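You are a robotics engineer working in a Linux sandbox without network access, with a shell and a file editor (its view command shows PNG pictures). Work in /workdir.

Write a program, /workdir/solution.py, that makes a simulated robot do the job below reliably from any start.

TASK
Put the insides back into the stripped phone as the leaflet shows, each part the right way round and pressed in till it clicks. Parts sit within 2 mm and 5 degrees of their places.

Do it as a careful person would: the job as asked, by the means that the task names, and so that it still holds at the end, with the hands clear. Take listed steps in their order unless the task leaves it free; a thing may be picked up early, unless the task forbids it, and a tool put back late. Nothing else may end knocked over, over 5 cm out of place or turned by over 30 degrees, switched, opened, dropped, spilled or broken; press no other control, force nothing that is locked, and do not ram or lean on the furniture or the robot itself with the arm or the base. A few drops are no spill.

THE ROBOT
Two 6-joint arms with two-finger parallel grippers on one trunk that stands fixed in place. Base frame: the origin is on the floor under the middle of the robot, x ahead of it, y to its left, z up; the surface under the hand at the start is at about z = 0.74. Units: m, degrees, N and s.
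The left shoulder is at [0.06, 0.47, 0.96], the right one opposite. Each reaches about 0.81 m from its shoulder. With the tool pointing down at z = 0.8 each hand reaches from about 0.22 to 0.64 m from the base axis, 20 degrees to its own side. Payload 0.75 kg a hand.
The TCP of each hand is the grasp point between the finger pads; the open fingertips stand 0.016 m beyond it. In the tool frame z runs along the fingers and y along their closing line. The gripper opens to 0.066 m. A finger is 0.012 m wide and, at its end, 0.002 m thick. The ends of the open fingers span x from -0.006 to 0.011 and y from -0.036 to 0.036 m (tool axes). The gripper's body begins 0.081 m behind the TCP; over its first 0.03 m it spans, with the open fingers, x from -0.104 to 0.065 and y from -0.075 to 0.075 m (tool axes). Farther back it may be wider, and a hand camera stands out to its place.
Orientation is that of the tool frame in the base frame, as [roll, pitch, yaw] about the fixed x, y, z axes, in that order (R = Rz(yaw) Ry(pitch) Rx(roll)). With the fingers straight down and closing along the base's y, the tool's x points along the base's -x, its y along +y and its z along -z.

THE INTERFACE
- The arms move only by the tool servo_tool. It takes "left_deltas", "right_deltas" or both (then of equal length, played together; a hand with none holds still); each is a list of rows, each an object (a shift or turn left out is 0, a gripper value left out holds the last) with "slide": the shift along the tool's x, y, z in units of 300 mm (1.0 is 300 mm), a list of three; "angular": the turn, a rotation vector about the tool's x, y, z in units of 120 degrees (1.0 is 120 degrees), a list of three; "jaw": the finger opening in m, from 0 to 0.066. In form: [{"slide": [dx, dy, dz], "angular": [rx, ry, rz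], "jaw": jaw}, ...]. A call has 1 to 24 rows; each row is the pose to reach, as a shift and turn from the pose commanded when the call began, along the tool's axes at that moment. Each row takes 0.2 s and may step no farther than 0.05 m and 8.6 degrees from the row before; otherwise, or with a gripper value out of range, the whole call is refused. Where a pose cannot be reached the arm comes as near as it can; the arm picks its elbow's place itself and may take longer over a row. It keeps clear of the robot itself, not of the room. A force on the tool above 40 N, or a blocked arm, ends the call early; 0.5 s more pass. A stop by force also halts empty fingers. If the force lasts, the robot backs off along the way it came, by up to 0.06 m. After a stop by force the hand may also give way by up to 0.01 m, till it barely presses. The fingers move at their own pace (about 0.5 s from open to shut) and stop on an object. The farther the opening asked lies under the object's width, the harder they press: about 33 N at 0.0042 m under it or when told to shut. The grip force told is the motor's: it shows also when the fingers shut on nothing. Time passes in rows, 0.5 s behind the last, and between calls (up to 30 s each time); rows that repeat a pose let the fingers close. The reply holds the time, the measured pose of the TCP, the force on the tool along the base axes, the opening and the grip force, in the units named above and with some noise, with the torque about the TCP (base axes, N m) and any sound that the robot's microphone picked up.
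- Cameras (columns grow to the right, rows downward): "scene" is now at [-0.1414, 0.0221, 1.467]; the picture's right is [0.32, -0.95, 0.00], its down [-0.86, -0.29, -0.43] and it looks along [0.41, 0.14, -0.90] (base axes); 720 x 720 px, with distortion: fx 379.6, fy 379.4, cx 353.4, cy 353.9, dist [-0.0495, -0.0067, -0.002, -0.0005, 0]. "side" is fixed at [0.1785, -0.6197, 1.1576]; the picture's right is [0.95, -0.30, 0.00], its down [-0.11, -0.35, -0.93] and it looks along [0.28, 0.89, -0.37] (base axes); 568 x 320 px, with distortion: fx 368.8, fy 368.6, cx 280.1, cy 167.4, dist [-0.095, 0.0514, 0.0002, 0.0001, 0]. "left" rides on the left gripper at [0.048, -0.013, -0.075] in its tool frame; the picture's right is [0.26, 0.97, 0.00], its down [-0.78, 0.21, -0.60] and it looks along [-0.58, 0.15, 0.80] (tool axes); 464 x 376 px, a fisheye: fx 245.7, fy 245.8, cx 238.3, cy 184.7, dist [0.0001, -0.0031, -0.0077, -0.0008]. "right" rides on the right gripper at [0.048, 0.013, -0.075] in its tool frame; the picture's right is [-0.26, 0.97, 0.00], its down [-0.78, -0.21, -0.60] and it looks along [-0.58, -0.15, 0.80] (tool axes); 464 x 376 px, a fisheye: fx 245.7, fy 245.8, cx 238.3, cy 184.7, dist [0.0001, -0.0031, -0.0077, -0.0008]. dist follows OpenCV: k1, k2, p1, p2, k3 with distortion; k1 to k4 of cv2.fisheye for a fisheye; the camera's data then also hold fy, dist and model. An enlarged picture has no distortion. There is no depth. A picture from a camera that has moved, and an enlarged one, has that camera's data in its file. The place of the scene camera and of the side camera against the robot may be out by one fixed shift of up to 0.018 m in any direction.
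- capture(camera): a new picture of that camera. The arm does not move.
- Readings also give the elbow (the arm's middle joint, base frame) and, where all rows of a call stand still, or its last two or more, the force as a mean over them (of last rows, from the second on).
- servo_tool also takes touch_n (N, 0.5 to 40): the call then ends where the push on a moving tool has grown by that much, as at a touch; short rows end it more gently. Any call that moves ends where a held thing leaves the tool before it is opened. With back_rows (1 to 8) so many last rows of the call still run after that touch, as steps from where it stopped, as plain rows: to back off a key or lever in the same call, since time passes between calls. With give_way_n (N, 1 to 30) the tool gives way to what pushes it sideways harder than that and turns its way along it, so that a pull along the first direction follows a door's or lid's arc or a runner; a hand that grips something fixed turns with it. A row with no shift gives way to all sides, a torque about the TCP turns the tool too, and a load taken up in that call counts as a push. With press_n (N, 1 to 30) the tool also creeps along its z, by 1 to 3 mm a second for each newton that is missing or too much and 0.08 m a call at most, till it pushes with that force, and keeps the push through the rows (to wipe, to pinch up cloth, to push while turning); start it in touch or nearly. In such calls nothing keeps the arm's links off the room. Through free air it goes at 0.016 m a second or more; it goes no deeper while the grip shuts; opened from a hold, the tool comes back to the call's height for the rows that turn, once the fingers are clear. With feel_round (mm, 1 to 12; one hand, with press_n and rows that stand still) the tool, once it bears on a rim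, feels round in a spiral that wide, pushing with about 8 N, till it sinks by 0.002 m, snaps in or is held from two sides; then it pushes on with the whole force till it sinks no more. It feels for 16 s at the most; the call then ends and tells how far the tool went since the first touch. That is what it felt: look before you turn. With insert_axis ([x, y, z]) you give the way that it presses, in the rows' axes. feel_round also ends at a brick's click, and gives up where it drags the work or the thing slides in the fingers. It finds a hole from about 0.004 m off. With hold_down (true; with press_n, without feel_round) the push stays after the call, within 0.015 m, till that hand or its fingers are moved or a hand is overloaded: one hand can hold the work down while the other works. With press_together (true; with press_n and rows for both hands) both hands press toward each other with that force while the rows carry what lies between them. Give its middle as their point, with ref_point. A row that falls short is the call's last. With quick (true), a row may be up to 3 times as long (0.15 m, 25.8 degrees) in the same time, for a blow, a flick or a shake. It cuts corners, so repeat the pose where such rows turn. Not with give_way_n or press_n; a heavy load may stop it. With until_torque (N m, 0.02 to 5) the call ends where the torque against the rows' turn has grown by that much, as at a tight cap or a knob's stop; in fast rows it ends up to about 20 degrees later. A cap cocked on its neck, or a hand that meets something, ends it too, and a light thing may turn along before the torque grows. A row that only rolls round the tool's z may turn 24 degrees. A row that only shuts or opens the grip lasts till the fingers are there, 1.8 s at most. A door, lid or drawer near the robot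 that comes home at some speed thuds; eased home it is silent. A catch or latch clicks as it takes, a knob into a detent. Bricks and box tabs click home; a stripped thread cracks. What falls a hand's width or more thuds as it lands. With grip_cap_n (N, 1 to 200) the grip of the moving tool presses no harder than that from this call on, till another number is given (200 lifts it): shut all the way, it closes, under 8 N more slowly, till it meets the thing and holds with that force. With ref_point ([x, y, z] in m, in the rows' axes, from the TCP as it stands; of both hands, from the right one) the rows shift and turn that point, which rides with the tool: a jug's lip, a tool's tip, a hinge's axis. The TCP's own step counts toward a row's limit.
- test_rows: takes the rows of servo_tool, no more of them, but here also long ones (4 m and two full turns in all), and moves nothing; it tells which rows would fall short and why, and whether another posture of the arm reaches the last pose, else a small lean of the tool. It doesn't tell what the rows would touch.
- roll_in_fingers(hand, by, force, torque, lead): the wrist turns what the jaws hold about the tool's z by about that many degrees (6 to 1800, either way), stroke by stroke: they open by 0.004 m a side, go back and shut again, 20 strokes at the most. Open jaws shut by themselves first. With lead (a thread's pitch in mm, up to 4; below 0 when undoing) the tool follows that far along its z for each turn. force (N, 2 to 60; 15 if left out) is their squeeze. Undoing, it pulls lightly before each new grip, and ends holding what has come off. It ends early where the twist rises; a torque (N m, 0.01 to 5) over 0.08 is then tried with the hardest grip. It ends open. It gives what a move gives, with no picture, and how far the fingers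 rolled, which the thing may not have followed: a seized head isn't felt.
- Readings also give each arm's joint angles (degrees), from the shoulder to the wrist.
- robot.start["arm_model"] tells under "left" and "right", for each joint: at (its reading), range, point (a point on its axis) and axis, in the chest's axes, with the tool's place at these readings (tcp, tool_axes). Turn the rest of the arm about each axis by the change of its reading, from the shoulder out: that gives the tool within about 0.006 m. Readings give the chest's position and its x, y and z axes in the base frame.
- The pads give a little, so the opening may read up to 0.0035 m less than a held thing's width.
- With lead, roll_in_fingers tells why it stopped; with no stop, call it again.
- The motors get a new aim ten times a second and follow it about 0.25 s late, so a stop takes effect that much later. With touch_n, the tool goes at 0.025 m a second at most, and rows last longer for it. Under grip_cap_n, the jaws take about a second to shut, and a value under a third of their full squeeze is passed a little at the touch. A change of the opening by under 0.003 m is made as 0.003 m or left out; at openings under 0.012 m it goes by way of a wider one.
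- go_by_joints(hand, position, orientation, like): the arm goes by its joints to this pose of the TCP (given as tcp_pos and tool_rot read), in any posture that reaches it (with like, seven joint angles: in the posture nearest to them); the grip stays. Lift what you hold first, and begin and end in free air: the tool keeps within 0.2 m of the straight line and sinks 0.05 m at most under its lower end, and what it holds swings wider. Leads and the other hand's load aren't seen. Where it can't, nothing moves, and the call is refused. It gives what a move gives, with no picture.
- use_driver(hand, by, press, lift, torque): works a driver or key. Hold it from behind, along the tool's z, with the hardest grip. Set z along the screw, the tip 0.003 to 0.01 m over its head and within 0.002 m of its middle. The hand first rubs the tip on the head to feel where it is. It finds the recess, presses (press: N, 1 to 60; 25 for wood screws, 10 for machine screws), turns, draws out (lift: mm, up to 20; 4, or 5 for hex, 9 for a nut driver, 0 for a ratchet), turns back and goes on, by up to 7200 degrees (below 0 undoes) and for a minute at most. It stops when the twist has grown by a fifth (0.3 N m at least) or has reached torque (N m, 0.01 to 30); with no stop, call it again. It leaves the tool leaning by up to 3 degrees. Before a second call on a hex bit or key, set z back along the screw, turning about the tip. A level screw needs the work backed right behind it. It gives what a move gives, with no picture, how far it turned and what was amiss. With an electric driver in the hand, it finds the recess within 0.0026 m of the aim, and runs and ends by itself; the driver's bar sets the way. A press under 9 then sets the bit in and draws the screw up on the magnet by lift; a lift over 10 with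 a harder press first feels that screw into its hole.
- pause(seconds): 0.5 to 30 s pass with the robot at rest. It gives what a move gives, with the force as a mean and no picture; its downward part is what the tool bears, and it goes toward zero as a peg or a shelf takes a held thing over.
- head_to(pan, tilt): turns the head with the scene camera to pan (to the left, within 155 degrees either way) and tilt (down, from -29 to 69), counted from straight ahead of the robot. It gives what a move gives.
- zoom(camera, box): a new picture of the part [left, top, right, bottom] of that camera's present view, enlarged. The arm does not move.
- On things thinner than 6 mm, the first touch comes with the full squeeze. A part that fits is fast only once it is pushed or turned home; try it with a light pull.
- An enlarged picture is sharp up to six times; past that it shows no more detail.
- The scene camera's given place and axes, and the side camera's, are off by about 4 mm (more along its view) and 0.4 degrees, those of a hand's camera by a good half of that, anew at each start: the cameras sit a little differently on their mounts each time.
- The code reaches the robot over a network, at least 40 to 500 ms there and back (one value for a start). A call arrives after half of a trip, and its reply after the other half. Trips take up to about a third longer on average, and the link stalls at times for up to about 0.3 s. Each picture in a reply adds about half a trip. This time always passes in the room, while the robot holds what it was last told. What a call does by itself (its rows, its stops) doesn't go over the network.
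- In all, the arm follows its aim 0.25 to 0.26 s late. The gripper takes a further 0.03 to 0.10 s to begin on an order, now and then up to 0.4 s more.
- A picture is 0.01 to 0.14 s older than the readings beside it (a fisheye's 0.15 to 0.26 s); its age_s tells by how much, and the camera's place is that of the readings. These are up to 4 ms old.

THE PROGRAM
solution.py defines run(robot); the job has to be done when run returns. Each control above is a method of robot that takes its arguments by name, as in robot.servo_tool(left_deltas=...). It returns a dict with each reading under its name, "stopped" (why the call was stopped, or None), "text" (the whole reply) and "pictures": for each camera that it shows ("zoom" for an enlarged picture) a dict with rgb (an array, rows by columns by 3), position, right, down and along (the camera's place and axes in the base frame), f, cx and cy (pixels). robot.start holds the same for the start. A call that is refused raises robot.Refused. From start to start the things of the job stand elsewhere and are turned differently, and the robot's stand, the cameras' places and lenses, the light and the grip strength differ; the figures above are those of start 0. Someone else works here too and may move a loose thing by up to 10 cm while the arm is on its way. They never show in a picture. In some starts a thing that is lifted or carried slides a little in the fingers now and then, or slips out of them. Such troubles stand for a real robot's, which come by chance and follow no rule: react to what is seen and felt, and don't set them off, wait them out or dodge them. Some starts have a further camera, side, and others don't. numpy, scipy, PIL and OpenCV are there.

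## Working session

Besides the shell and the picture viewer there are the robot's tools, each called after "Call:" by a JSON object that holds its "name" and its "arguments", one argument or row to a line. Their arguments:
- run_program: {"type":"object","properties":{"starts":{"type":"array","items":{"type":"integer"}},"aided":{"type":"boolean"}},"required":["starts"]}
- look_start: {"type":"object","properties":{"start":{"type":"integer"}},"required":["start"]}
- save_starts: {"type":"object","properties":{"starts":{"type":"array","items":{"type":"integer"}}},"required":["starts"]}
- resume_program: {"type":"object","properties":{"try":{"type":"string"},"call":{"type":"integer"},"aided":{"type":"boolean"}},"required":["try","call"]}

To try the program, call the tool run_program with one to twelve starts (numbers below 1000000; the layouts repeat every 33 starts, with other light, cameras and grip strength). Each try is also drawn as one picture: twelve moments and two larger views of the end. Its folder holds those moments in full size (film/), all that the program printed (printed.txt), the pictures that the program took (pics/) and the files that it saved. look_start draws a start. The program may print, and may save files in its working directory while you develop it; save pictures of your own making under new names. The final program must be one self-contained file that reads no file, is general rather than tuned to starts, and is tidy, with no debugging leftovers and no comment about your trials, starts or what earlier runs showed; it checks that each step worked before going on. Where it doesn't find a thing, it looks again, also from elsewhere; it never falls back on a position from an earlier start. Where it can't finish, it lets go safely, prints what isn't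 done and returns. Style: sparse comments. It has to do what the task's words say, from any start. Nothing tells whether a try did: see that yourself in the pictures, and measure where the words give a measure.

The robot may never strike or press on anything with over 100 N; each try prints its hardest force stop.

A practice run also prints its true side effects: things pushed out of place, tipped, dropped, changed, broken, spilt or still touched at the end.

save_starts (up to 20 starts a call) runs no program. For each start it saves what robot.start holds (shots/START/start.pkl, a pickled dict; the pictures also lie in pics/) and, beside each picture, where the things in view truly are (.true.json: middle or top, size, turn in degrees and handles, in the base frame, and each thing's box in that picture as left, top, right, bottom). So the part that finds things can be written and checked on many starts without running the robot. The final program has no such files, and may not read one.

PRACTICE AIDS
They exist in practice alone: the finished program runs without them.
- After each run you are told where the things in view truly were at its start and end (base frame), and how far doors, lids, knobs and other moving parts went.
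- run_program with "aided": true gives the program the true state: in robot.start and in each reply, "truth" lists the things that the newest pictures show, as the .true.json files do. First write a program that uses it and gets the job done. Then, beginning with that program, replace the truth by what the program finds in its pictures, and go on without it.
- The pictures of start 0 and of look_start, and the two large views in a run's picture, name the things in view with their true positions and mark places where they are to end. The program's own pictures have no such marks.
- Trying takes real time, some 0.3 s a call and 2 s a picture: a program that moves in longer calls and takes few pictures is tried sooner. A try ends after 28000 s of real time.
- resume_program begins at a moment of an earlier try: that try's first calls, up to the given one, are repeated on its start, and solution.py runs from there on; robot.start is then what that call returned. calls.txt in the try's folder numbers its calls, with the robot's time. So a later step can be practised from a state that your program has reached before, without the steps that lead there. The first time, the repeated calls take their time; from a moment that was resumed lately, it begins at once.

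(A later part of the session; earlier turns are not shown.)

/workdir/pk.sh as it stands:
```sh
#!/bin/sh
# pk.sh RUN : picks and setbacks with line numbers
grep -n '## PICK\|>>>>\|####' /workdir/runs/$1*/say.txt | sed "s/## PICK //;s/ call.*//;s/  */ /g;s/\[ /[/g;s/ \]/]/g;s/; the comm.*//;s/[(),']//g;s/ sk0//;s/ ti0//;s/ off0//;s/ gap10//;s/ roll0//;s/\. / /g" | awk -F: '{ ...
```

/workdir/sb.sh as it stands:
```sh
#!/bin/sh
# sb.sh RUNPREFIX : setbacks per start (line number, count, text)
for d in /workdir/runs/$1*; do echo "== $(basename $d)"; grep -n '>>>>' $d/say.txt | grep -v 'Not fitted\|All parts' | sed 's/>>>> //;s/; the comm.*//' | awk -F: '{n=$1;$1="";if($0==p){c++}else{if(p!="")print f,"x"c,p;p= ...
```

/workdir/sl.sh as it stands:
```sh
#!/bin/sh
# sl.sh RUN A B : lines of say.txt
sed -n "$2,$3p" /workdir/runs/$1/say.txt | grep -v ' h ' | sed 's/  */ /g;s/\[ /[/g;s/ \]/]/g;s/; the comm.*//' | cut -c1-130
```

Call:
{"name": "run_program", "arguments": {
  "starts": [1039,1046,1012,1050,115,16,1048,1024,1019,1033]
}}

```text
start 1039: the program ran to its end; ended at 1885 s after 1836 calls; force stops 0; side effects: none; picture: runs/066_start1039/film.png
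truly, at the start (base frame, m): main board middle [0.586, 0.235, 0.749], turned -88.0 degrees; charging board middle [0.613, -0.097, 0.749], turned -101.0 degrees; earpiece middle [0.584, 0.321, 0.75], turned -88.0 degrees; main camera middle [0.507, 0.224, 0.751], turned -88.0 degrees; wide camera middle [0.504, 0.314, 0.751], turned -88.0 degrees; zoom camera middle [0.505, 0.269, 0.751], turned 2.0 degrees; loudspeaker middle [0.534, -0.085, 0.749], turned -101.0 degrees; vibration motor middle [0.526, -0.129, 0.749], turned -11.0 degrees; phone battery middle [0.599, -0.169, 0.75], turned -101.0 degrees; board shield middle [0.666, 0.238, 0.748], turned -88.0 degrees; speaker cover middle [0.517, -0.172, 0.748], turned -101.0 degrees; charging coil middle [0.664, 0.308, 0.748], turned -88.0 degrees; long parts rest middle [0.585, 0.271, 0.741], turned -88.0 degrees; short parts rest middle [0.57, -0.137, 0.741], turned -101.0 degrees; stripped phone frame middle [0.62, 0.068, 0.758], turned -90.0 degrees
truly, at the end (base frame, m): main board middle [0.609, 0.114, 0.759], turned -90.0 degrees; charging board middle [0.619, 0.002, 0.759], turned -90.0 degrees; earpiece middle [0.619, 0.137, 0.76], turned -91.0 degrees; front camera middle [0.596, 0.137, 0.76], turned -90.0 degrees; main camera middle [0.643, 0.134, 0.761], turned -90.0 degrees; wide camera middle [0.643, 0.118, 0.761], turned -89.0 degrees; zoom camera middle [0.643, 0.103, 0.761], turned -90.0 degrees; loudspeaker middle [0.604, 0.016, 0.759], turned -90.0 degrees; vibration motor middle [0.638, 0.016, 0.759], turned -91.0 degrees; phone battery middle [0.619, 0.059, 0.76], turned -90.0 degrees; board shield middle [0.609, 0.114, 0.762], turned -89.0 degrees; speaker cover middle [0.619,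 0.009, 0.762], turned -92.0 degrees; charging coil middle [0.619, 0.059, 0.763], turned -90.0 degrees; yellow lead middle [0.491, -0.507, 0.737]; green lead middle [0.491, -0.362, 0.737]; yellow slim plug middle [0.601, -0.462, 0.739], turned -90.0 degrees
>>>> All parts have clicked in. setbacks 0 real 1617

start 1046: the program ran to its end; ended at 1810 s after 1928 calls; force stops 0; side effects: none; picture: runs/066_start1046/film.png
truly, at the start (base frame, m): main board middle [0.569, 0.258, 0.75], turned -83.0 degrees; charging board middle [0.607, -0.062, 0.75], turned -95.0 degrees; earpiece middle [0.559, 0.343, 0.751], turned -83.0 degrees; main camera middle [0.491, 0.239, 0.752], turned -83.0 degrees; wide camera middle [0.48, 0.329, 0.752], turned -83.0 degrees; zoom camera middle [0.485, 0.284, 0.752], turned 7.0 degrees; loudspeaker middle [0.527, -0.058, 0.75], turned -95.0 degrees; vibration motor middle [0.523, -0.103, 0.75], turned -5.0 degrees; phone battery middle [0.6, -0.136, 0.751], turned -95.0 degrees; board shield middle [0.649, 0.268, 0.749], turned -83.0 degrees; speaker cover middle [0.519, -0.147, 0.749], turned -95.0 degrees; charging coil middle [0.64, 0.337, 0.749], turned -83.0 degrees; short parts rest middle [0.568, -0.107, 0.742], turned -95.0 degrees; stripped phone frame middle [0.611, 0.092, 0.759], turned -90.0 degrees; long parts rest middle [0.565, 0.294, 0.742], turned -83.0 degrees; green lead middle [0.482, -0.338, 0.738]
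truly, at the end (base frame, m): main board middle [0.601, 0.138, 0.761], turned -90.0 degrees; charging board middle [0.611, 0.026, 0.761], turned -90.0 degrees; earpiece middle [0.612, 0.161, 0.761], turned -90.0 degrees; front camera middle [0.589, 0.161, 0.761], turned -90.0 degrees; main camera middle [0.635, 0.158, 0.762], turned -90.0 degrees; wide camera middle [0.635, 0.142, 0.762], turned -90.0 degrees; zoom camera middle [0.635, 0.127, 0.762], turned -91.0 degrees; loudspeaker middle [0.596, 0.04, 0.761], turned -91.0 degrees; vibration motor middle [0.63, 0.04, 0.761], turned -90.0 degrees; phone battery middle [0.611, 0.083, 0.761], turned -90.0 degrees; board shield middle [0.601, 0.138, 0.763], turned -90.0 degrees; speaker cover middle [0.611, 0.033, 0.763], turned -90.0 degrees; charging coil middle [0.611, 0.083, 0.764], turned -90.0 degrees; yellow lead middle [0.482, -0.483, 0.738]; green lead middle [0.482, -0.338, 0.738]; yellow slim plug middle [0.592, -0.438, 0.74], turned -90.0 degrees
>>>> All parts have clicked in. setbacks 1 real 1615

start 1012: the program ran to its end; ended at 2029 s after 1566 calls; force stops 0; side effects: none; picture: runs/066_start1012/film.png
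truly, at the start (base frame, m): main board middle [0.59, 0.295, 0.752], turned -83.0 degrees; charging board middle [0.622, -0.04, 0.752], turned -87.0 degrees; earpiece middle [0.579, 0.381, 0.752], turned -83.0 degrees; main camera middle [0.511, 0.277, 0.754], turned -83.0 degrees; wide camera middle [0.5, 0.366, 0.753], turned -83.0 degrees; zoom camera middle [0.506, 0.321, 0.753], turned 7.0 degrees; loudspeaker middle [0.543, -0.047, 0.752], turned -87.0 degrees; vibration motor middle [0.545, -0.091, 0.752], turned 3.0 degrees; phone battery middle [0.626, -0.113, 0.752], turned -87.0 degrees; board shield middle [0.669, 0.305, 0.751], turned -83.0 degrees; speaker cover middle [0.547, -0.135, 0.751], turned -87.0 degrees; charging coil middle [0.661, 0.374, 0.751], turned -83.0 degrees; short parts rest middle [0.59, -0.089, 0.744], turned -87.0 degrees; long parts rest middle [0.585, 0.331, 0.744], turned -83.0 degrees; stripped phone frame middle [0.603, 0.133, 0.761], turned -87.0 degrees; green lead middle [0.494, -0.303, 0.739]
truly, at the end (base frame, m): main board middle [0.59, 0.177, 0.762], turned -87.0 degrees; charging board middle [0.605, 0.066, 0.762], turned -88.0 degrees; earpiece middle [0.599, 0.201, 0.762], turned -87.0 degrees; main camera middle [0.623, 0.199, 0.764], turned -87.0 degrees; wide camera middle [0.624, 0.183, 0.763], turned -88.0 degrees; zoom camera middle [0.624, 0.168, 0.763], turned -90.0 degrees; loudspeaker middle [0.589, 0.079, 0.762], turned -88.0 degrees; vibration motor middle [0.623, 0.081, 0.762], turned -87.0 degrees; phone battery middle [0.649, -0.111, 0.751], turned -84.0 degrees; board shield middle [0.669, 0.305, 0.751], turned -83.0 degrees; speaker cover middle [0.548, -0.135, 0.751], turned -87.0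 degrees; charging coil middle [0.661, 0.374, 0.751], turned -83.0 degrees; yellow lead middle [0.501, -0.448, 0.739]; green lead middle [0.494, -0.303, 0.739]; yellow wide plug middle [0.614, -0.488, 0.742], turned -87.0 degrees; yellow slim plug middle [0.608, -0.398, 0.741], turned -87.0 degrees
>>>> Not fitted: battery, charging coil, speaker cover, board shield. setbacks 11 real 1672

start 1050: the program ran to its end; ended at 2306 s after 2147 calls; force stops 0; side effects: none; picture: runs/066_start1050/film.png
truly, at the start (base frame, m): main board middle [0.579, 0.276, 0.75], turned -87.0 degrees; charging board middle [0.598, -0.045, 0.75], turned -99.0 degrees; main camera middle [0.5, 0.263, 0.751], turned -87.0 degrees; wide camera middle [0.494, 0.352, 0.751], turned -87.0 degrees; zoom camera middle [0.497, 0.308, 0.751], turned 3.0 degrees; loudspeaker middle [0.518, -0.036, 0.75], turned -99.0 degrees; vibration motor middle [0.511, -0.08, 0.75], turned -9.0 degrees; phone battery middle [0.587, -0.118, 0.75], turned -99.0 degrees; board shield middle [0.659, 0.281, 0.749], turned -87.0 degrees; speaker cover middle [0.505, -0.124, 0.749], turned -99.0 degrees; charging coil middle [0.655, 0.351, 0.749], turned -87.0 degrees; short parts rest middle [0.556, -0.087, 0.741], turned -99.0 degrees; stripped phone frame middle [0.604, 0.106, 0.759], turned -88.0 degrees; long parts rest middle [0.577, 0.312, 0.741], turned -87.0 degrees; green lead middle [0.488, -0.328, 0.737]
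truly, at the end (base frame, m): main board middle [0.592, 0.151, 0.76], turned -88.0 degrees; charging board middle [0.605, 0.039, 0.76], turned -88.0 degrees; earpiece middle [0.602, 0.175, 0.76], turned -89.0 degrees; front camera middle [0.579, 0.174, 0.76], turned -89.0 degrees; main camera middle [0.625, 0.172, 0.761], turned -88.0 degrees; wide camera middle [0.626, 0.156, 0.761], turned -87.0 degrees; zoom camera middle [0.626, 0.141, 0.761], turned -88.0 degrees; loudspeaker middle [0.59, 0.053, 0.76], turned -89.0 degrees; vibration motor middle [0.624, 0.054, 0.76], turned -89.0 degrees; phone battery middle [0.603, 0.097, 0.76], turned -88.0 degrees; board shield middle [0.592, 0.151, 0.762], turned -89.0 degrees; speaker cover middle [0.605, 0.047, 0.762], turned -88.0 degrees; charging coil middle [0.603, 0.097, 0.763], turned -90.0 degrees; yellow lead middle [0.493, -0.473, 0.737]; green lead middle [0.488, -0.328, 0.737]; yellow slim plug middle [0.601, -0.425, 0.739], turned -88.0 degrees
>>>> All parts have clicked in. setbacks 2 real 1963

start 115: the program ran to its end; ended at 1848 s after 1813 calls; force stops 0; side effects: none; picture: runs/066_start115/film.png
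truly, at the start (base frame, m): main board middle [0.586, 0.235, 0.748], turned -88.0 degrees; charging board middle [0.613, -0.097, 0.748], turned -101.0 degrees; earpiece middle [0.584, 0.321, 0.749], turned -88.0 degrees; front camera middle [0.585, 0.285, 0.749], turned -88.0 degrees; main camera middle [0.507, 0.224, 0.75], turned -88.0 degrees; wide camera middle [0.504, 0.314, 0.75], turned -88.0 degrees; zoom camera middle [0.505, 0.269, 0.75], turned 2.0 degrees; loudspeaker middle [0.534, -0.085, 0.748], turned -101.0 degrees; vibration motor middle [0.526, -0.129, 0.748], turned -11.0 degrees; phone battery middle [0.599, -0.169, 0.749], turned -101.0 degrees; board shield middle [0.666, 0.238, 0.747], turned -88.0 degrees; speaker cover middle [0.517, -0.172, 0.747], turned -101.0 degrees; charging coil middle [0.664, 0.308, 0.747], turned -88.0 degrees; short parts rest middle [0.57, -0.137, 0.74], turned -101.0 degrees; long parts rest middle [0.585, 0.271, 0.74], turned -88.0 degrees; stripped phone frame middle [0.62, 0.068, 0.757], turned -90.0 degrees
truly, at the end (base frame, m): main board middle [0.609, 0.114, 0.758], turned -90.0 degrees; charging board middle [0.619, 0.002, 0.758], turned -89.0 degrees; earpiece middle [0.62, 0.137, 0.759], turned -90.0 degrees; front camera middle [0.597, 0.137, 0.759], turned -90.0 degrees; main camera middle [0.643, 0.134, 0.76], turned -90.0 degrees; wide camera middle [0.643, 0.118, 0.76], turned -90.0 degrees; zoom camera middle [0.643, 0.103, 0.76], turned -90.0 degrees; loudspeaker middle [0.534, -0.085, 0.748], turned -101.0 degrees; vibration motor middle [0.47, 0.018, 0.735], turned 180.0 degrees; phone battery middle [0.599, -0.169, 0.749], turned -101.0 degrees; board shield middle [0.666, 0.238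, 0.747], turned -88.0 degrees; speaker cover middle [0.517, -0.172, 0.747], turned -101.0 degrees; charging coil middle [0.664, 0.308, 0.747], turned -88.0 degrees; yellow lead middle [0.491, -0.507, 0.736]; green lead middle [0.491, -0.362, 0.736]; yellow slim plug middle [0.601, -0.462, 0.738], turned -90.0 degrees
>>>> Not fitted: vibration motor, loudspeaker, battery, charging coil, speaker cover, boar setbacks 3 real 1674

start 16: the program ran to its end; ended at 2048 s after 2328 calls; force stops 0; side effects: none; picture: runs/066_start16/film.png
truly, at the start (base frame, m): main board middle [0.586, 0.235, 0.751], turned -88.0 degrees; charging board middle [0.613, -0.096, 0.751], turned -101.0 degrees; earpiece middle [0.584, 0.321, 0.751], turned -88.0 degrees; front camera middle [0.585, 0.285, 0.751], turned -88.0 degrees; main camera middle [0.507, 0.224, 0.752], turned -88.0 degrees; wide camera middle [0.504, 0.314, 0.752], turned -88.0 degrees; zoom camera middle [0.505, 0.269, 0.752], turned 2.0 degrees; loudspeaker middle [0.534, -0.085, 0.751], turned -101.0 degrees; vibration motor middle [0.526, -0.129, 0.751], turned -11.0 degrees; phone battery middle [0.599, -0.169, 0.751], turned -101.0 degrees; board shield middle [0.666, 0.238, 0.75], turned -88.0 degrees; speaker cover middle [0.517, -0.172, 0.75], turned -101.0 degrees; charging coil middle [0.664, 0.308, 0.75], turned -88.0 degrees; short parts rest middle [0.57, -0.137, 0.742], turned -101.0 degrees; long parts rest middle [0.585, 0.271, 0.742], turned -88.0 degrees; stripped phone frame middle [0.62, 0.068, 0.76], turned -90.0 degrees
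truly, at the end (base frame, m): main board middle [0.609, 0.114, 0.761], turned -90.0 degrees; charging board middle [0.619, 0.002, 0.761], turned -89.0 degrees; earpiece middle [0.619, 0.137, 0.761], turned -89.0 degrees; front camera middle [0.596, 0.137, 0.761], turned -90.0 degrees; main camera middle [0.643, 0.134, 0.762], turned -89.0 degrees; wide camera middle [0.643, 0.118, 0.762], turned -90.0 degrees; zoom camera middle [0.643, 0.103, 0.762], turned -89.0 degrees; loudspeaker middle [0.604, 0.016, 0.761], turned -89.0 degrees; vibration motor middle [0.638, 0.016, 0.761], turned -90.0 degrees; phone battery middle [0.619, 0.059, 0.761], turned -90.0 degrees; board shield middle [0.609, 0.114, 0.763], turned -90.0 degrees; speaker cover middle [0.619, 0.009, 0.763], turned -89.0 degrees; charging coil middle [0.619, 0.059, 0.764], turned -90.0 degrees; yellow lead middle [0.491, -0.507, 0.738]; green lead middle [0.491, -0.362, 0.738]; yellow slim plug middle [0.601, -0.462, 0.74], turned -90.0 degrees
>>>> All parts have clicked in. setbacks 0 real 1927

start 1048: the program ran to its end; ended at 2056 s after 1846 calls; force stops 0; side effects: none; picture: runs/066_start1048/film.png
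truly, at the start (base frame, m): main board middle [0.54, 0.229, 0.747], turned -89.0 degrees; charging board middle [0.512, -0.113, 0.747], turned -94.0 degrees; earpiece middle [0.539, 0.315, 0.748], turned -89.0 degrees; front camera middle [0.54, 0.279, 0.748], turned -89.0 degrees; main camera middle [0.46, 0.219, 0.749], turned -89.0 degrees; wide camera middle [0.459, 0.309, 0.749], turned -89.0 degrees; zoom camera middle [0.46, 0.264, 0.749], turned 1.0 degrees; loudspeaker middle [0.432, -0.11, 0.747], turned -94.0 degrees; vibration motor middle [0.428, -0.155, 0.747], turned -4.0 degrees; phone battery middle [0.506, -0.187, 0.748], turned -94.0 degrees; board shield middle [0.62, 0.23, 0.746], turned -89.0 degrees; speaker cover middle [0.425, -0.199, 0.746], turned -94.0 degrees; charging coil middle [0.619, 0.3, 0.746], turned -89.0 degrees; long parts rest middle [0.54, 0.265, 0.739], turned -89.0 degrees; short parts rest middle [0.473, -0.158, 0.739], turned -94.0 degrees; stripped phone frame middle [0.532, 0.061, 0.756], turned -94.0 degrees
truly, at the end (base frame, m): main board middle [0.525, 0.107, 0.758], turned -94.0 degrees; charging board middle [0.526, -0.005, 0.758], turned -94.0 degrees; earpiece middle [0.538, 0.13, 0.758], turned -95.0 degrees; front camera middle [0.515, 0.131, 0.758], turned -94.0 degrees; main camera middle [0.561, 0.124, 0.759], turned -94.0 degrees; wide camera middle [0.56, 0.108, 0.759], turned -94.0 degrees; zoom camera middle [0.558, 0.094, 0.759], turned -94.0 degrees; loudspeaker middle [0.512, 0.01, 0.758], turned -95.0 degrees; vibration motor middle [0.546, 0.007, 0.758], turned -95.0 degrees; phone battery middle [0.531, 0.052, 0.758], turned -94.0 degrees; board shield middle [0.525, 0.107, 0.76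], turned -94.0 degrees; speaker cover middle [0.527, 0.002, 0.76], turned -95.0 degrees; charging coil middle [0.531, 0.052, 0.761], turned -94.0 degrees; yellow lead middle [0.358, -0.502, 0.735]; green lead middle [0.37, -0.357, 0.735]; yellow slim plug middle [0.472, -0.466, 0.737], turned -94.0 degrees
>>>> All parts have clicked in. setbacks 1 real 1773

start 1024: the program ran to its end; ended at 1784 s after 1637 calls; force stops 0; side effects: none; picture: runs/066_start1024/film.png
truly, at the start (base frame, m): main board middle [0.544, 0.185, 0.765], turned -97.0 degrees; charging board middle [0.553, -0.139, 0.765], turned -97.0 degrees; earpiece middle [0.554, 0.271, 0.765], turned -97.0 degrees; main camera middle [0.463, 0.186, 0.767], turned -97.0 degrees; wide camera middle [0.474, 0.275, 0.766], turned -97.0 degrees; zoom camera middle [0.469, 0.231, 0.766], turned -7.0 degrees; loudspeaker middle [0.473, -0.131, 0.765], turned -97.0 degrees; vibration motor middle [0.467, -0.176, 0.765], turned -7.0 degrees; phone battery middle [0.543, -0.212, 0.765], turned -97.0 degrees; board shield middle [0.623, 0.175, 0.764], turned -97.0 degrees; speaker cover middle [0.462, -0.22, 0.764], turned -97.0 degrees; charging coil middle [0.632, 0.245, 0.764], turned -97.0 degrees; stripped phone frame middle [0.531, 0.013, 0.774], turned -96.0 degrees; short parts rest middle [0.512, -0.182, 0.757], turned -97.0 degrees; long parts rest middle [0.548, 0.221, 0.757], turned -97.0 degrees; green slim plug middle [0.473, -0.369, 0.754], turned -96.0 degrees
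truly, at the end (base frame, m): main board middle [0.525, 0.058, 0.775], turned -96.0 degrees; charging board middle [0.524, -0.054, 0.775], turned -95.0 degrees; earpiece middle [0.538, 0.081, 0.776], turned -96.0 degrees; front camera middle [0.515, 0.083, 0.776], turned -95.0 degrees; main camera middle [0.561, 0.075, 0.777], turned -96.0 degrees; wide camera middle [0.559, 0.059, 0.777], turned -95.0 degrees; zoom camera middle [0.558, 0.044, 0.777], turned -96.0 degrees; loudspeaker middle [0.51, -0.039, 0.775], turned -96.0 degrees; vibration motor middle [0.544, -0.042, 0.775], turned -96.0 degrees; phone battery middle [0.529, 0.003, 0.775], turned -96.0 degrees; board shield middle [0.525, 0.058, 0.778], turned -96.0 degrees; speaker cover middle [0.524, -0.047, 0.778], turned -96.0 degrees; charging coil middle [0.529, 0.003, 0.778], turned -96.0 degrees; green lead middle [0.359, -0.402, 0.752]; yellow lead middle [0.345, -0.547, 0.752]; green wide plug middle [0.465, -0.458, 0.755], turned -96.0 degrees
>>>> All parts have clicked in. setbacks 0 real 1463

start 1019: the program ran to its end; ended at 1254 s after 1274 calls; force stops 1, the hardest at 40 N; side effects: none; picture: runs/066_start1019/film.png
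truly, at the start (base frame, m): main board middle [0.407, 0.337, 0.762], turned -85.0 degrees; charging board middle [0.444, 0.0, 0.762], turned -90.0 degrees; earpiece middle [0.4, 0.422, 0.763], turned -85.0 degrees; front camera middle [0.403, 0.386, 0.763], turned -85.0 degrees; main camera middle [0.328, 0.321, 0.764], turned -85.0 degrees; wide camera middle [0.321, 0.411, 0.764], turned -85.0 degrees; zoom camera middle [0.324, 0.366, 0.764], turned 5.0 degrees; loudspeaker middle [0.364, -0.003, 0.762], turned -90.0 degrees; vibration motor middle [0.364, -0.048, 0.762], turned 0.0 degrees; phone battery middle [0.444, -0.074, 0.763], turned -90.0 degrees; board shield middle [0.487, 0.343, 0.761], turned -85.0 degrees; speaker cover middle [0.364, -0.092, 0.761], turned -90.0 degrees; charging coil middle [0.481, 0.413, 0.761], turned -85.0 degrees; yellow lead middle [0.385, -0.422, 0.75]; yellow wide plug middle [0.501, -0.454, 0.752], turned -83.0 degrees; yellow slim plug middle [0.49, -0.365, 0.751], turned -83.0 degrees
truly, at the end (base frame, m): main board middle [0.433, 0.208, 0.772], turned -84.0 degrees; charging board middle [0.455, 0.098, 0.772], turned -83.0 degrees; earpiece middle [0.441, 0.232, 0.773], turned -87.0 degrees; front camera middle [0.418, 0.23, 0.773], turned -87.0 degrees; main camera middle [0.465, 0.232, 0.774], turned -83.0 degrees; wide camera middle [0.466, 0.216, 0.774], turned -83.0 degrees; zoom camera middle [0.468, 0.201, 0.774], turned -83.0 degrees; loudspeaker middle [0.439, 0.11, 0.772], turned -84.0 degrees; vibration motor middle [0.473, 0.114, 0.772], turned -83.0 degrees; phone battery middle [0.449, 0.155, 0.773], turned -84.0 degrees; board shield middle [0.433, 0.208, 0.775], turned -84.0 degrees; speaker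 cover middle [0.454, 0.105, 0.775], turned -83.0 degrees; charging coil middle [0.449, 0.155, 0.776], turned -83.0 degrees; yellow lead middle [0.385, -0.422, 0.75]; long parts rest middle [0.404, 0.373, 0.754], turned -85.0 degrees; yellow wide plug middle [0.501, -0.454, 0.752], turned -83.0 degrees
>>>> All parts have clicked in. setbacks 1 real 1100

start 1033: the program ran to its end; ended at 1459 s after 1814 calls; force stops 0; side effects: none; picture: runs/066_start1033/film.png
truly, at the start (base frame, m): main board middle [0.452, 0.25, 0.765], turned -96.0 degrees; charging board middle [0.462, -0.093, 0.765], turned -108.0 degrees; earpiece middle [0.462, 0.335, 0.766], turned -96.0 degrees; front camera middle [0.458, 0.3, 0.766], turned -96.0 degrees; main camera middle [0.372, 0.25, 0.767], turned -96.0 degrees; wide camera middle [0.382, 0.34, 0.767], turned -96.0 degrees; zoom camera middle [0.377, 0.295, 0.767], turned -6.0 degrees; loudspeaker middle [0.385, -0.07, 0.765], turned -108.0 degrees; vibration motor middle [0.371, -0.113, 0.765], turned -18.0 degrees; phone battery middle [0.438, -0.163, 0.765], turned -108.0 degrees; board shield middle [0.532, 0.241, 0.764], turned -96.0 degrees; speaker cover middle [0.357, -0.155, 0.764], turned -108.0 degrees; charging coil middle [0.539, 0.311, 0.764], turned -96.0 degrees; stripped phone frame middle [0.494, 0.069, 0.774], turned -94.0 degrees; short parts rest middle [0.413, -0.127, 0.757], turned -108.0 degrees; long parts rest middle [0.456, 0.286, 0.757], turned -96.0 degrees
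truly, at the end (base frame, m): main board middle [0.488, 0.115, 0.775], turned -94.0 degrees; charging board middle [0.489, 0.003, 0.775], turned -93.0 degrees; earpiece middle [0.5, 0.138, 0.776], turned -94.0 degrees; front camera middle [0.477, 0.14, 0.776], turned -93.0 degrees; main camera middle [0.523, 0.133, 0.777], turned -94.0 degrees; wide camera middle [0.522, 0.117, 0.777], turned -93.0 degrees; zoom camera middle [0.521, 0.102, 0.777], turned -94.0 degrees; loudspeaker middle [0.475, 0.018, 0.775], turned -94.0 degrees; vibration motor middle [0.509, 0.015, 0.775], turned -94.0 degrees; phone battery middle [0.493, 0.06, 0.776], turned -94.0 degrees; board shield middle [0.488, 0.115, 0.778], turned -94.0 degrees; speaker cover middle [0.49, 0.01, 0.778], turned -94.0 degrees; charging coil middle [0.493, 0.06, 0.779], turned -94.0 degrees; yellow lead middle [0.329, -0.496, 0.753]; yellow slim plug middle [0.441, -0.458, 0.754], turned -94.0 degrees; green lead middle [0.338, -0.351, 0.753]
>>>> All parts have clicked in. setbacks 1 real 1323
```

```bash
cd /workdir; ./sb.sh 066; ./pk.sh 066_start1012 60 | tail -n +9; ./pk.sh 066_start115 | tail -n +8
```

```text
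== 066_start1012
69 x1  charging board  out of reach
341 x1  battery  stopped (right hand)  the held thing left the tool
363 x1  battery  the grip missed
369 x1  battery  it has been moved
370 x7  battery  no hand can carry it
== 066_start1019
121 x1  front camera  stopped (left hand)  the force on the tool passed its limit at 40 N (the readings are from after the stop)
== 066_start1024
== 066_start1033
360 x1  charging coil  stopped (left hand)  the held thing left the tool
== 066_start1039
== 066_start1046
352 x1  battery  it isn't where it was
== 066_start1048
320 x1  battery  stopped (left hand)  the held thing left the tool
== 066_start1050
77 x1  charging board  it has to be taken another way
155 x1  earpiece  it has to be taken another way
== 066_start115
307 x1  vibration motor  it isn't where it was
338 x1  vibration motor  the fingers aren't round it
345 x1  vibration motor  it has to be taken another way
== 066_start16
169:main camera l yaw270 lean15 off3 h2.7 cost0.2 to [-65 24 6.]
195:wide camera l yaw270 lean15 off3 h3.0 cost1.0 to [-49 24 6.]
222:zoom camera l yaw270 lean20 off3 h2.9 cost0.8 to [-34 24 6.]
251:vibration motor r yaw270 lean35 off3 h0.3 cost2.3 to [50 -150 -18.]
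263:vibration motor l yaw270 lean35 sk2 off6 h0.6 G cost3.3 to [53 19 6.]
293:loudspeaker r yaw270 lean35 h0.3 G cost1.8 to [50 -150 -18.]
305:loudspeaker l yaw270 lean25 off6 h0.8 cost1.4 to [53 -15 6.]
330:battery r yaw0 lean25 sk10 off26 h-2.7 gap2 G cost14.4 to [50 -150 -18.]
339:battery r yaw0 lean35 sk8 off26 h-3.1 gap8 G cost10.6 to [50 -150 -18.]
341:>>>> battery: stopped right hand: the held thing left the tool
354:battery r yaw0 lean20 sk16 off26 h0.6 gap2 G cost88.9 to [50 -150 -18.]
363:>>>> battery: the grip missed
364:battery r yaw0 lean20 sk16 off26 h0.5 gap2 G cost88.9 to [50 -150 -18.]
369:>>>> battery: it has been moved
370:>>>> battery: no hand can carry it
386:>>>> battery: no hand can carry it
482:>>>> Not fitted: battery charging coil speaker cover board shield.
282:vibration motor r yaw270 lean25 off3 h0.3 G cost1.4 to [50 -150 -18.]
294:vibration motor l yaw270 lean40 ti25 off3 h0.3 G cost8.6 to [53 19 6.]
307:>>>> vibration motor: it isnt where it was
331:vibration motor l yaw270 lean45 ti20 off6 h1.1 gap2 G cost11.3 to [53 19 6.]
338:>>>> vibration motor: the fingers arent round it
339:vibration motor l yaw270 lean45 ti20 off6 h0.2 cost10.4 to [53 19 6.]
345:>>>> vibration motor: it has to be taken another way
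346:vibration motor l yaw0 lean15 h7.9 gap2 G cost72.6 to [50 -150 -18.]
360:vibration motor l yaw0 lean15 h0.3 G cost0.1 to [50 -150 -18.]
373:vibration motor l yaw0 lean15 h0.3 G cost0.1 to [50 -150 -18.]
386:vibration motor l yaw0 lean15 h0.3 G cost0.1 to [50 -150 -18.]
400:vibration motor l yaw0 lean15 h0.3 G cost0.1 to [50 -150 -18.]
413:vibration motor l yaw0 lean15 h0.3 G cost0.1 to [50 -150 -18.]
426:vibration motor l yaw0 lean15 h0.3 G cost0.1 to [50 -150 -18.]
439:vibration motor l yaw0 lean15 h0.3 G cost0.1 to [50 -150 -18.]
452:vibration motor l yaw0 lean15 h0.3 G cost0.1 to [50 -150 -18.]
465:vibration motor l yaw0 lean15 h0.3 G cost0.1 to [50 -150 -18.]
478:vibration motor l yaw0 lean15 h0.3 G cost0.1 to [50 -150 -18.]
491:vibration motor l yaw0 lean15 h0.3 G cost0.1 to [50 -150 -18.]
504:>>>> Not fitted: vibration motor loudspeaker battery charging coil speaker cover board shield.
```

```bash
cd /workdir && ./sl.sh 066_start115 308 360 | cut -c1-120; echo; ./sl.sh 066_start1012 330 372| cut -c1-120; echo; ./sl.sh 066_start1019 96 135 | cut -c1-120; sed -n 345,372p runs/066_start1046/say.txt | grep -v ' h ' | cut -c1-100 | head -5
```

```text
 v240 l phone r8 s0.83 [-0.75 -0.38 -0.41 -0.21 -0.49 -0.19]
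 v241 l vibrat r35 s0.08 [-29.49 -35.9 -0.45 0.28 -1.5 90.57]
 v241 l vi-bac r35 s0.13 [25.47 -27.71 13.21 -0.52 -0.5 90.48]
 v241 l vi-sid r35 s0.19 [-29.18 -42.69 -13.53 0.67 0.5 89.66]
 v242 l phone r7 s0.80 [-0.02 -0.25 -0.77 0.34 0.07 -0.02]
 v243 l vibrat r25 s0.86 [3.17 7.18 -15.21 -7.35 -13.45 15.43]
 v244 l vibrat r3 s0.77 [0.22 -0.18 -1.18 0.32 -0.68 -0.14]
## PICK vibration motor l yaw270 lean45 sk0 ti20 off6 h1.1 gap2 G cost11.3 to [53. 19. 6.] roll0 call 1127 real 992
 v245 l phone r7 s0.71 [-0.09 0.96 -0.15 0.14 -0.16 -0.02]
 v246 l vibrat r12 s0.77 [-0.61 -1.5 6.11 0.14 0.03 -0.55]
 v247 l vibrat r4 s0.70 [-0.29 0.62 -3.36 0.04 -0.16 -0.11]
 v248 l vibrat r2 s0.68 [-0.02 0.04 -0. -0.01 -0.19 0.06]
 settle 48 [-0.45 -0.18 -0.71 -0.2 -0.07 0.22]
 v249 l vibrat r2 s0.63 [-0.05 0.04 -0. -0. 0.07 -0.17]
>>>> vibration motor: the fingers aren't round it
## PICK vibration motor l yaw270 lean45 sk0 ti20 off6 h0.2 gap10 cost10.4 to [53. 19. 6.] roll0 call 1191 real 1040
 v250 l phone r7 s0.70 [-0.09 0.32 -0.13 0.05 -0.07 -0.03]
 v251 l vibrat r12 s0.79 [0.22 -0.81 3.29 0.1 0.04 0.11]
 v252 l vibrat r4 s0.65 [1.75 3.44 -14.06 0.02 -0.21 -0.54]
 v253 l vibrat r2 s0.52 [0.35 0.72 0. 0.04 -0.21 -0.03]
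 v254 l vibrat r6 s0.77 [1.09 3.48 -7.94 10.51 -3.96 1.17]
>>>> vibration motor: it has to be taken another way
## PICK vibration motor l yaw0 lean15 sk0 ti0 off0 h7.9 gap2 G cost72.6 to [50. -150. -18.] roll0 call 1205 real 1062
 v255 l phone r8 s0.72 [-0.75 0.34 -0.56 0.18 -0.27 -0.2]
 v256 l vibrat r12 s0.76 [-0.18 -0.32 -1.12 -0.06 -0.02 -0.12]
 v257 l vibrat r4 s0.73 [-1.01 0.35 0.76 0.02 -0.16 0.23]
 v258 l vibrat r2 s0.73 [-0. -0. -0. 0.01 -0.16 0.]
 feel [-32.96 -100.86 -18.51]
 v259 l vibrat r2 s0.63 [-0.03 0.3 -0. -0.05 0.14 0.18]
 grip 23.3 12.8
 held [-0.23 -0.47 -0.04 -0.4 0.59 0.08] call 1231
 v260 l phone r7 s0.73 [0.01 -0.17 0.28 -0.23 -0.05 -0.05]
 v261 l vibrat r2 s0.54 [0.14 0.55 -0. -0.44 -0.23 0.66]
 v262 l vibrat r6 s0.72 [6.18 1.83 -18.92 -0.52 -10.71 0.89]
 v263 l vibrat r2 s0.59 [-0.05 -0.04 0. -0.17 0.26 -0.5]
 == released [0.14 0.25 -1.5 0. 0. -0.33] call 1250
## PICK vibration motor l yaw0 lean15 sk0 ti0 off0 h0.3 gap10 G cost0.1 to [50. -150. -18.] roll0 call 1250 real 1119

## PICK battery r yaw0 lean25 sk10 ti0 off26 h-2.7 gap2 G cost14.4 to [50. -150. -18.] roll0 call 1270 real 1288
 v235 r short r16 s0.95 [-0.14 0.31 -0.16 0.03 -0.25 0.08]
 v236 r batter r12 s0.80 [-1.12 -0.16 -0.15 0.03 0.08 0.07]
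 v237 r batter r4 s0.80 [-0.29 0.01 0.19 -0.01 0.02 0.]
 v238 r batter r2 s0.81 [0.02 -0.03 0.04 0.05 0.22 -0.01]
 feel [267.72 13.93 -6.63]
 v239 r batter r2 s0.56 [0.21 0.79 -0. 0.12 -0.57 -0.51]
 grip 56.9 14.3
 held [0.77 0.36 -0.96 0.08 -0.97 0.25] call 1317
## PICK battery r yaw0 lean35 sk8 ti0 off26 h-3.1 gap8 G cost10.6 to [50. -150. -18.] roll0 call 1317 real 1329
 !! call 1318 t 1637.4 [] stopped (right hand): the held thing left the tool
>>>> battery: stopped (right hand): the held thing left the tool
## PICK battery r yaw0 lean20 sk16 ti0 off26 h0.6 gap2 G cost88.9 to [50. -150. -18.] roll0 call 1329 real 1351
 v243 r short r16 s0.95 [-1.36 -0.07 0.13 0.06 -0.09 0.02]
 v244 r batter r12 s0.80 [-0.98 0.14 0.08 0.02 0.09 0.07]
 v245 r batter r4 s0.80 [-0.08 -0.26 0.19 0.05 -0.08 -0.01]
 v246 r batter r2 s0.80 [-0. -0.02 0.04 0.09 0.11 -0.01]
 settle 35 [0.01 -0.06 -0.42 0.22 -0.17 -0.07]
 feel [273.04 23.32 -3.39]
 v247 r batter r2 s0.57 [0.53 -0.1 -0. 0.32 -0.69 0.24]
 grip 19.8 12.7
>>>> battery: the grip missed
## PICK battery r yaw0 lean20 sk16 ti0 off26 h0.5 gap2 G cost88.9 to [50. -150. -18.] roll0 call 1399 real 1417
 v248 r short r15 s0.95 [-0.73 0.49 0.2 0.01 -0.14 0.15]
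 v249 r batter r12 s0.45 [-5.26 15.8 -2.59 -0.46 -0.08 -7.34]
 v250 r batter r6 s0.48 [-4.56 4.48 3.07 -5.63 -0.39 -5.08]
 v251 r batter r35 s0.63 [-3.99 16.99 -0.49 -9.57 2.83 -3.53]
>>>> battery: it has been moved
>>>> battery: no hand can carry it

 v55 l chargi r4 s0.69 [-0.1 0.25 -0. -0.02 0.3 -0.16]
## PICK front camera l yaw0 lean10 sk0 ti0 off0 h1.0 gap10 cost0.0 to [-68. -22. 6.] roll0 call 252 real 272
 v56 l long r15 s0.93 [0.39 -0.71 -0.23 0.03 0.11 0.19]
 v57 l front r12 s0.67 [0.59 -1.58 0.27 0.02 0.11 0.08]
 v58 l front r4 s0.59 [0.1 -0.36 0.15 0.17 0.05 0.01]
 v59 l front r2 s0.59 [-0.01 -0.01 -0. 0.18 -0.01 0.01]
 v60 l front r2 s0.59 [-0.16 0.41 0.01 0.19 -0.04 0.13]
 grip 15.1 13.3
 held [-0.29 0.85 0.05 0.04 -0.01 0.02] call 280
 v61 l phone r8 s0.81 [-0.46 -0.24 -0.19 0.34 -0.04 -0.18]
 v62 l front r2 s0.61 [-0.48 -0.74 0. 0.39 0.31 -0.03]
 v63 l frame r2 s0.80 [-0.2 0.03 0.17 -0.08 0.15 0.02]
 v65 l front r2 s0.59 [-0.04 0.03 0. 0.28 0.62 -0.08]
 v66 l frame r2 s0.85 [-0.05 -0.16 0.07 -0.01 0.02 0.03]
 == released [-0.14 0.33 -1.5 0. 0. -0.14] call 300
 PRESS
 v68 l phone r7 s0.80 [0.02 -0.96 -0.19 0.16 -0.02 0.26]
 v69 l frame r2 s0.90 [0.1 -0.14 0.17 -0.17 0.09 0.05]
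 v71 l front r4 s0.70 [0.22 -0.68 -0. -0.03 0.02 0.15]
 F [-1.1 1. -0.9] at [-0.45 -0.28 1.17]
 F [2.6 -1.1 6.2] at [0.68 0.6 -0.14]
 F [-0.7 0.9 6.1] at [0.39 0.73 -0.44]
 F [-0.3 1.3 6.7] at [0.48 0.63 -0.44]
 F [2.7 -1.3 9.1] at [0.25 0.44 -0.83]
 !! call 322 t 324.4 ['heard: snap'] stopped (left hand): the force on the tool passed its limit 0.5
>>>> front camera: stopped (left hand): the force on the tool passed its limit at 40 N (the readings are from after the 
## PICK earpiece l yaw0 lean10 sk0 ti0 off0 h1.5 gap10 cost0.0 to [-68. 1. 6.] roll0 call 324 real 329
 v72 l long r15 s0.93 [0.42 -0.68 -0.02 -0.02 0.13 0.16]
 v73 l earpie r12 s0.70 [0.79 -1.5 0.13 0.1 -0.02 0.22]
 F [0.2 0.1 -1.3] at [-190.67 3.58 -5.16]
 v74 l earpie r4 s0.74 [-0.05 0.13 0.16 0.14 0.04 -0.02]
 v75 l earpie r2 s0.75 [-0.02 -0.02 0. 0.09 0.04 0.01]
 F [0.7 -0.4 -0.4] at [-190.56 4.86 -14.17]
 v76 l earpie r2 s0.66 [-0.05 0.12 0. -0.02 0.05 0.01]
 grip 21.1 13.4
 held [-0.2 -0.89 -0.44 -0.07 0.62 0.19] call 346
 v77 l phone r7 s0.83 [-0. -0.17 -0.71 0.24 -0.27 0.07]
 F [-0.7 0.2 -0.1] at [3.21 23.39 2.14]
 v78 l earpie r2 s0.56 [-0.02 0.9 -0.01 -0.49 0.8 0.26]
 v79 l frame r2 s0.89 [-0.18 0.02 0.57 -0.27 0.2 0.18]
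    v237 l batter r10 s0.04 [ -0.02   5.42  -1.62   1.09 -18.56  -0.59]
    v237 l batter r10 s0.06 [ -5.76  -9.31   5.61   3.67   7.68 -89.49]
    v237 l batter r10 s0.05 [ 0.51 -9.22  7.63  2.16  2.01 99.14]
    v237 l batter r10 s0.04 [-5.97 10.61  6.46 -3.57  0.32 90.53]
    v237 l batter r10 s0.04 [  -0.91   -9.86    4.47    0.35   -2.48 -106.76]
```

```bash
cd /workdir && for x in 061_start109:336 066_start1033:360 061_start105:332 066_start1048:320; do r=${x%:*}; n=${x#*:}; echo == $r; head -$n runs/$r/say.txt | tac | awk '{print} /## PICK/{exit}' | tac | grep -v '  v[0-9]' | sed 's/  */ /g;s/; the comm.*//' | cut -c1-120; done; echo == 1046;  head -352 runs/066_start1046/say.txt | tail -32 | head -24 | sed 's/  */ /g' | cut -c1-110; cat tmp/raw.py
```

```text
== 061_start109
## PICK charging coil l yaw180 lean10 sk0 ti0 off0 h-1.7 gap10 cost0.0 to [10. 0. 10.] roll0 call 1270 real 1068
 grip 45.1 15.7
 held [ 0.15 0.07 0.34 -0.1 0.32 -0.15] call 1301
 !! call 1302 t 1276.4 [] stopped (left hand): the held thing left the tool
>>>> charging coil: stopped (left hand): the held thing left the tool
== 066_start1033
## PICK charging coil l yaw180 lean10 sk0 ti0 off0 h-1.7 gap10 cost0.1 to [10. 0. 10.] roll0 call 1393 real 971
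 grip 45.2 15.5
 !! call 1426 t 1150.8 [] stopped (left hand): the held thing left the tool
>>>> charging coil: stopped (left hand): the held thing left the tool
== 061_start105
## PICK battery l yaw180 lean20 sk0 ti0 off0 h0.3 gap8 G cost0.8 to [10. 0. 6.] roll0 call 1163 real 845
 feel [ 27.84 -104.77 -17.31]
 settle 48 [ 0.27 0.51 -1.2 -0.25 0.7 0.04]
 grip 57.1 15.0
 !! call 1260 t 1008.2 [] stopped (left hand): the held thing left the tool
>>>> battery: stopped (left hand): the held thing left the tool
== 066_start1048
## PICK battery l yaw180 lean20 sk0 ti0 off0 h0.3 gap8 G cost0.9 to [10. 0. 6.] roll0 call 1334 real 1284
 feel [ 28.52 -104.09 -17.71]
 grip 57.3 13.2
 held [-0.23 -1.37 -0.25 -0.24 -0.17 0.13] call 1371
 !! call 1373 t 1532.1 [] stopped (left hand): the held thing left the tool
>>>> battery: stopped (left hand): the held thing left the tool
== 1046
 !! call 1254 t 1148.6 ['heard: snap'] 0.0
 F [ 4.3 -3.7 9.9] at [-0.35 -0.1 -1.25]
 F [-2.6 2.5 3.3] at [-0.8 -0.87 -0.91]
 v221 l frame r2 s0.88 [-0.46 -1. -0.22 0.06 0.01 -0.32]
 v223 l loudsp r4 s0.89 [ 0.22 -0.38 -0. 0.11 0.19 -0.26]
## PICK battery r yaw0 lean30 sk0 ti0 off0 h0.3 gap8 cost1.7 to [ 50. -150. -18.] roll0 call 1266 real 1021
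 v224 r short r15 s0.94 [-0.44 0.38 0.01 -0.07 -0.02 0.05]
 v225 r batter r12 s0.78 [-1. 0.23 -0.06 -0.03 0.09 0.13]
 v226 r batter r4 s0.79 [ 0.02 -0.1 -0.06 0.08 0.12 -0.07]
 v227 r batter r2 s0.80 [-0. 0. -0.01 0.03 0.01 -0.01]
 v228 r batter r2 s0.79 [ 0.07 0.04 -0.05 0.12 -0.01 0.02]
 grip 57.2 13.8
 held [0.61 0.45 0.02 0.09 0.15 0.03] call 1312
 v229 r phone r8 s0.75 [-0.11 -0.48 -0.35 0.07 0.03 0.09]
 v230 r batter r2 s0.76 [ 0.23 -0.6 -0.05 0.08 0.2 0.01]
 v231 r batter r2 s0.76 [-0.02 -0.02 -0.04 -0.04 0.03 -0.01]
 == released [-0.21 -0.12 -1.5 0. 0. -1.26] call 1328
## PICK battery l yaw180 lean35 sk0 ti4 off26 h0.3 gap8 G cost6.9 to [10. 0. 6.] roll0 call 1328 real 1066
 v232 l phone r9 s0.54 [-0.98 -0.24 0.46 -0.15 -0.46 -0.2 ]
 v233 l batter r12 s0.71 [-0.77 0.27 -0.22 -0.08 0.14 -0.2 ]
 v234 l batter r4 s0.04 [-1.02 4.51 9.09 0.01 -0.11 -0.87]
 v235 l batter r6 s0.04 [-0.26 6.45 -6.97 -0.79 -2.02 -0.78]
 v236 l batter r35 s0.07 [ 14.15 -28.22 -6.83 5.43 -0.07 89.22]
 v237 l batter r10 s0.05 [-5.35 4.24 -6.79 -2.15 -0.92 89.81]
from ov import *
ims=[]
for a in sys.argv[1:]:
    r,ns=a.split(':')
    for n in ns.split(','):
        im=(255*(cv2.imread(f'{rd(r)}/v{int(n):03d}.png')/255)**.7).astype(np.uint8);cv2.putText(im,f'{r} {n}',(4,14),0,.5,(0,255,255));ims.append(im)
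grid(ims,min(4,len(ims)),340)
```

```bash
cd /workdir && sed -n 1313,1320p runs/066_start1012/calls.txt | cut -c1-260; cd tmp; python3 raw.py 066_start1012:238,239,244,247,249,251 066_start115:243,246
```

```text
1313 1626.9 s pause
1314 1627.2 s zoom
1315 1629.0 s servo_tool
1316 1630.2 s go_by_joints
1317 1631.4 s go_by_joints
1318 1637.4 s go_by_joints
1319 1638.5 s go_by_joints
1320 1639.8 s go_by_joints
```

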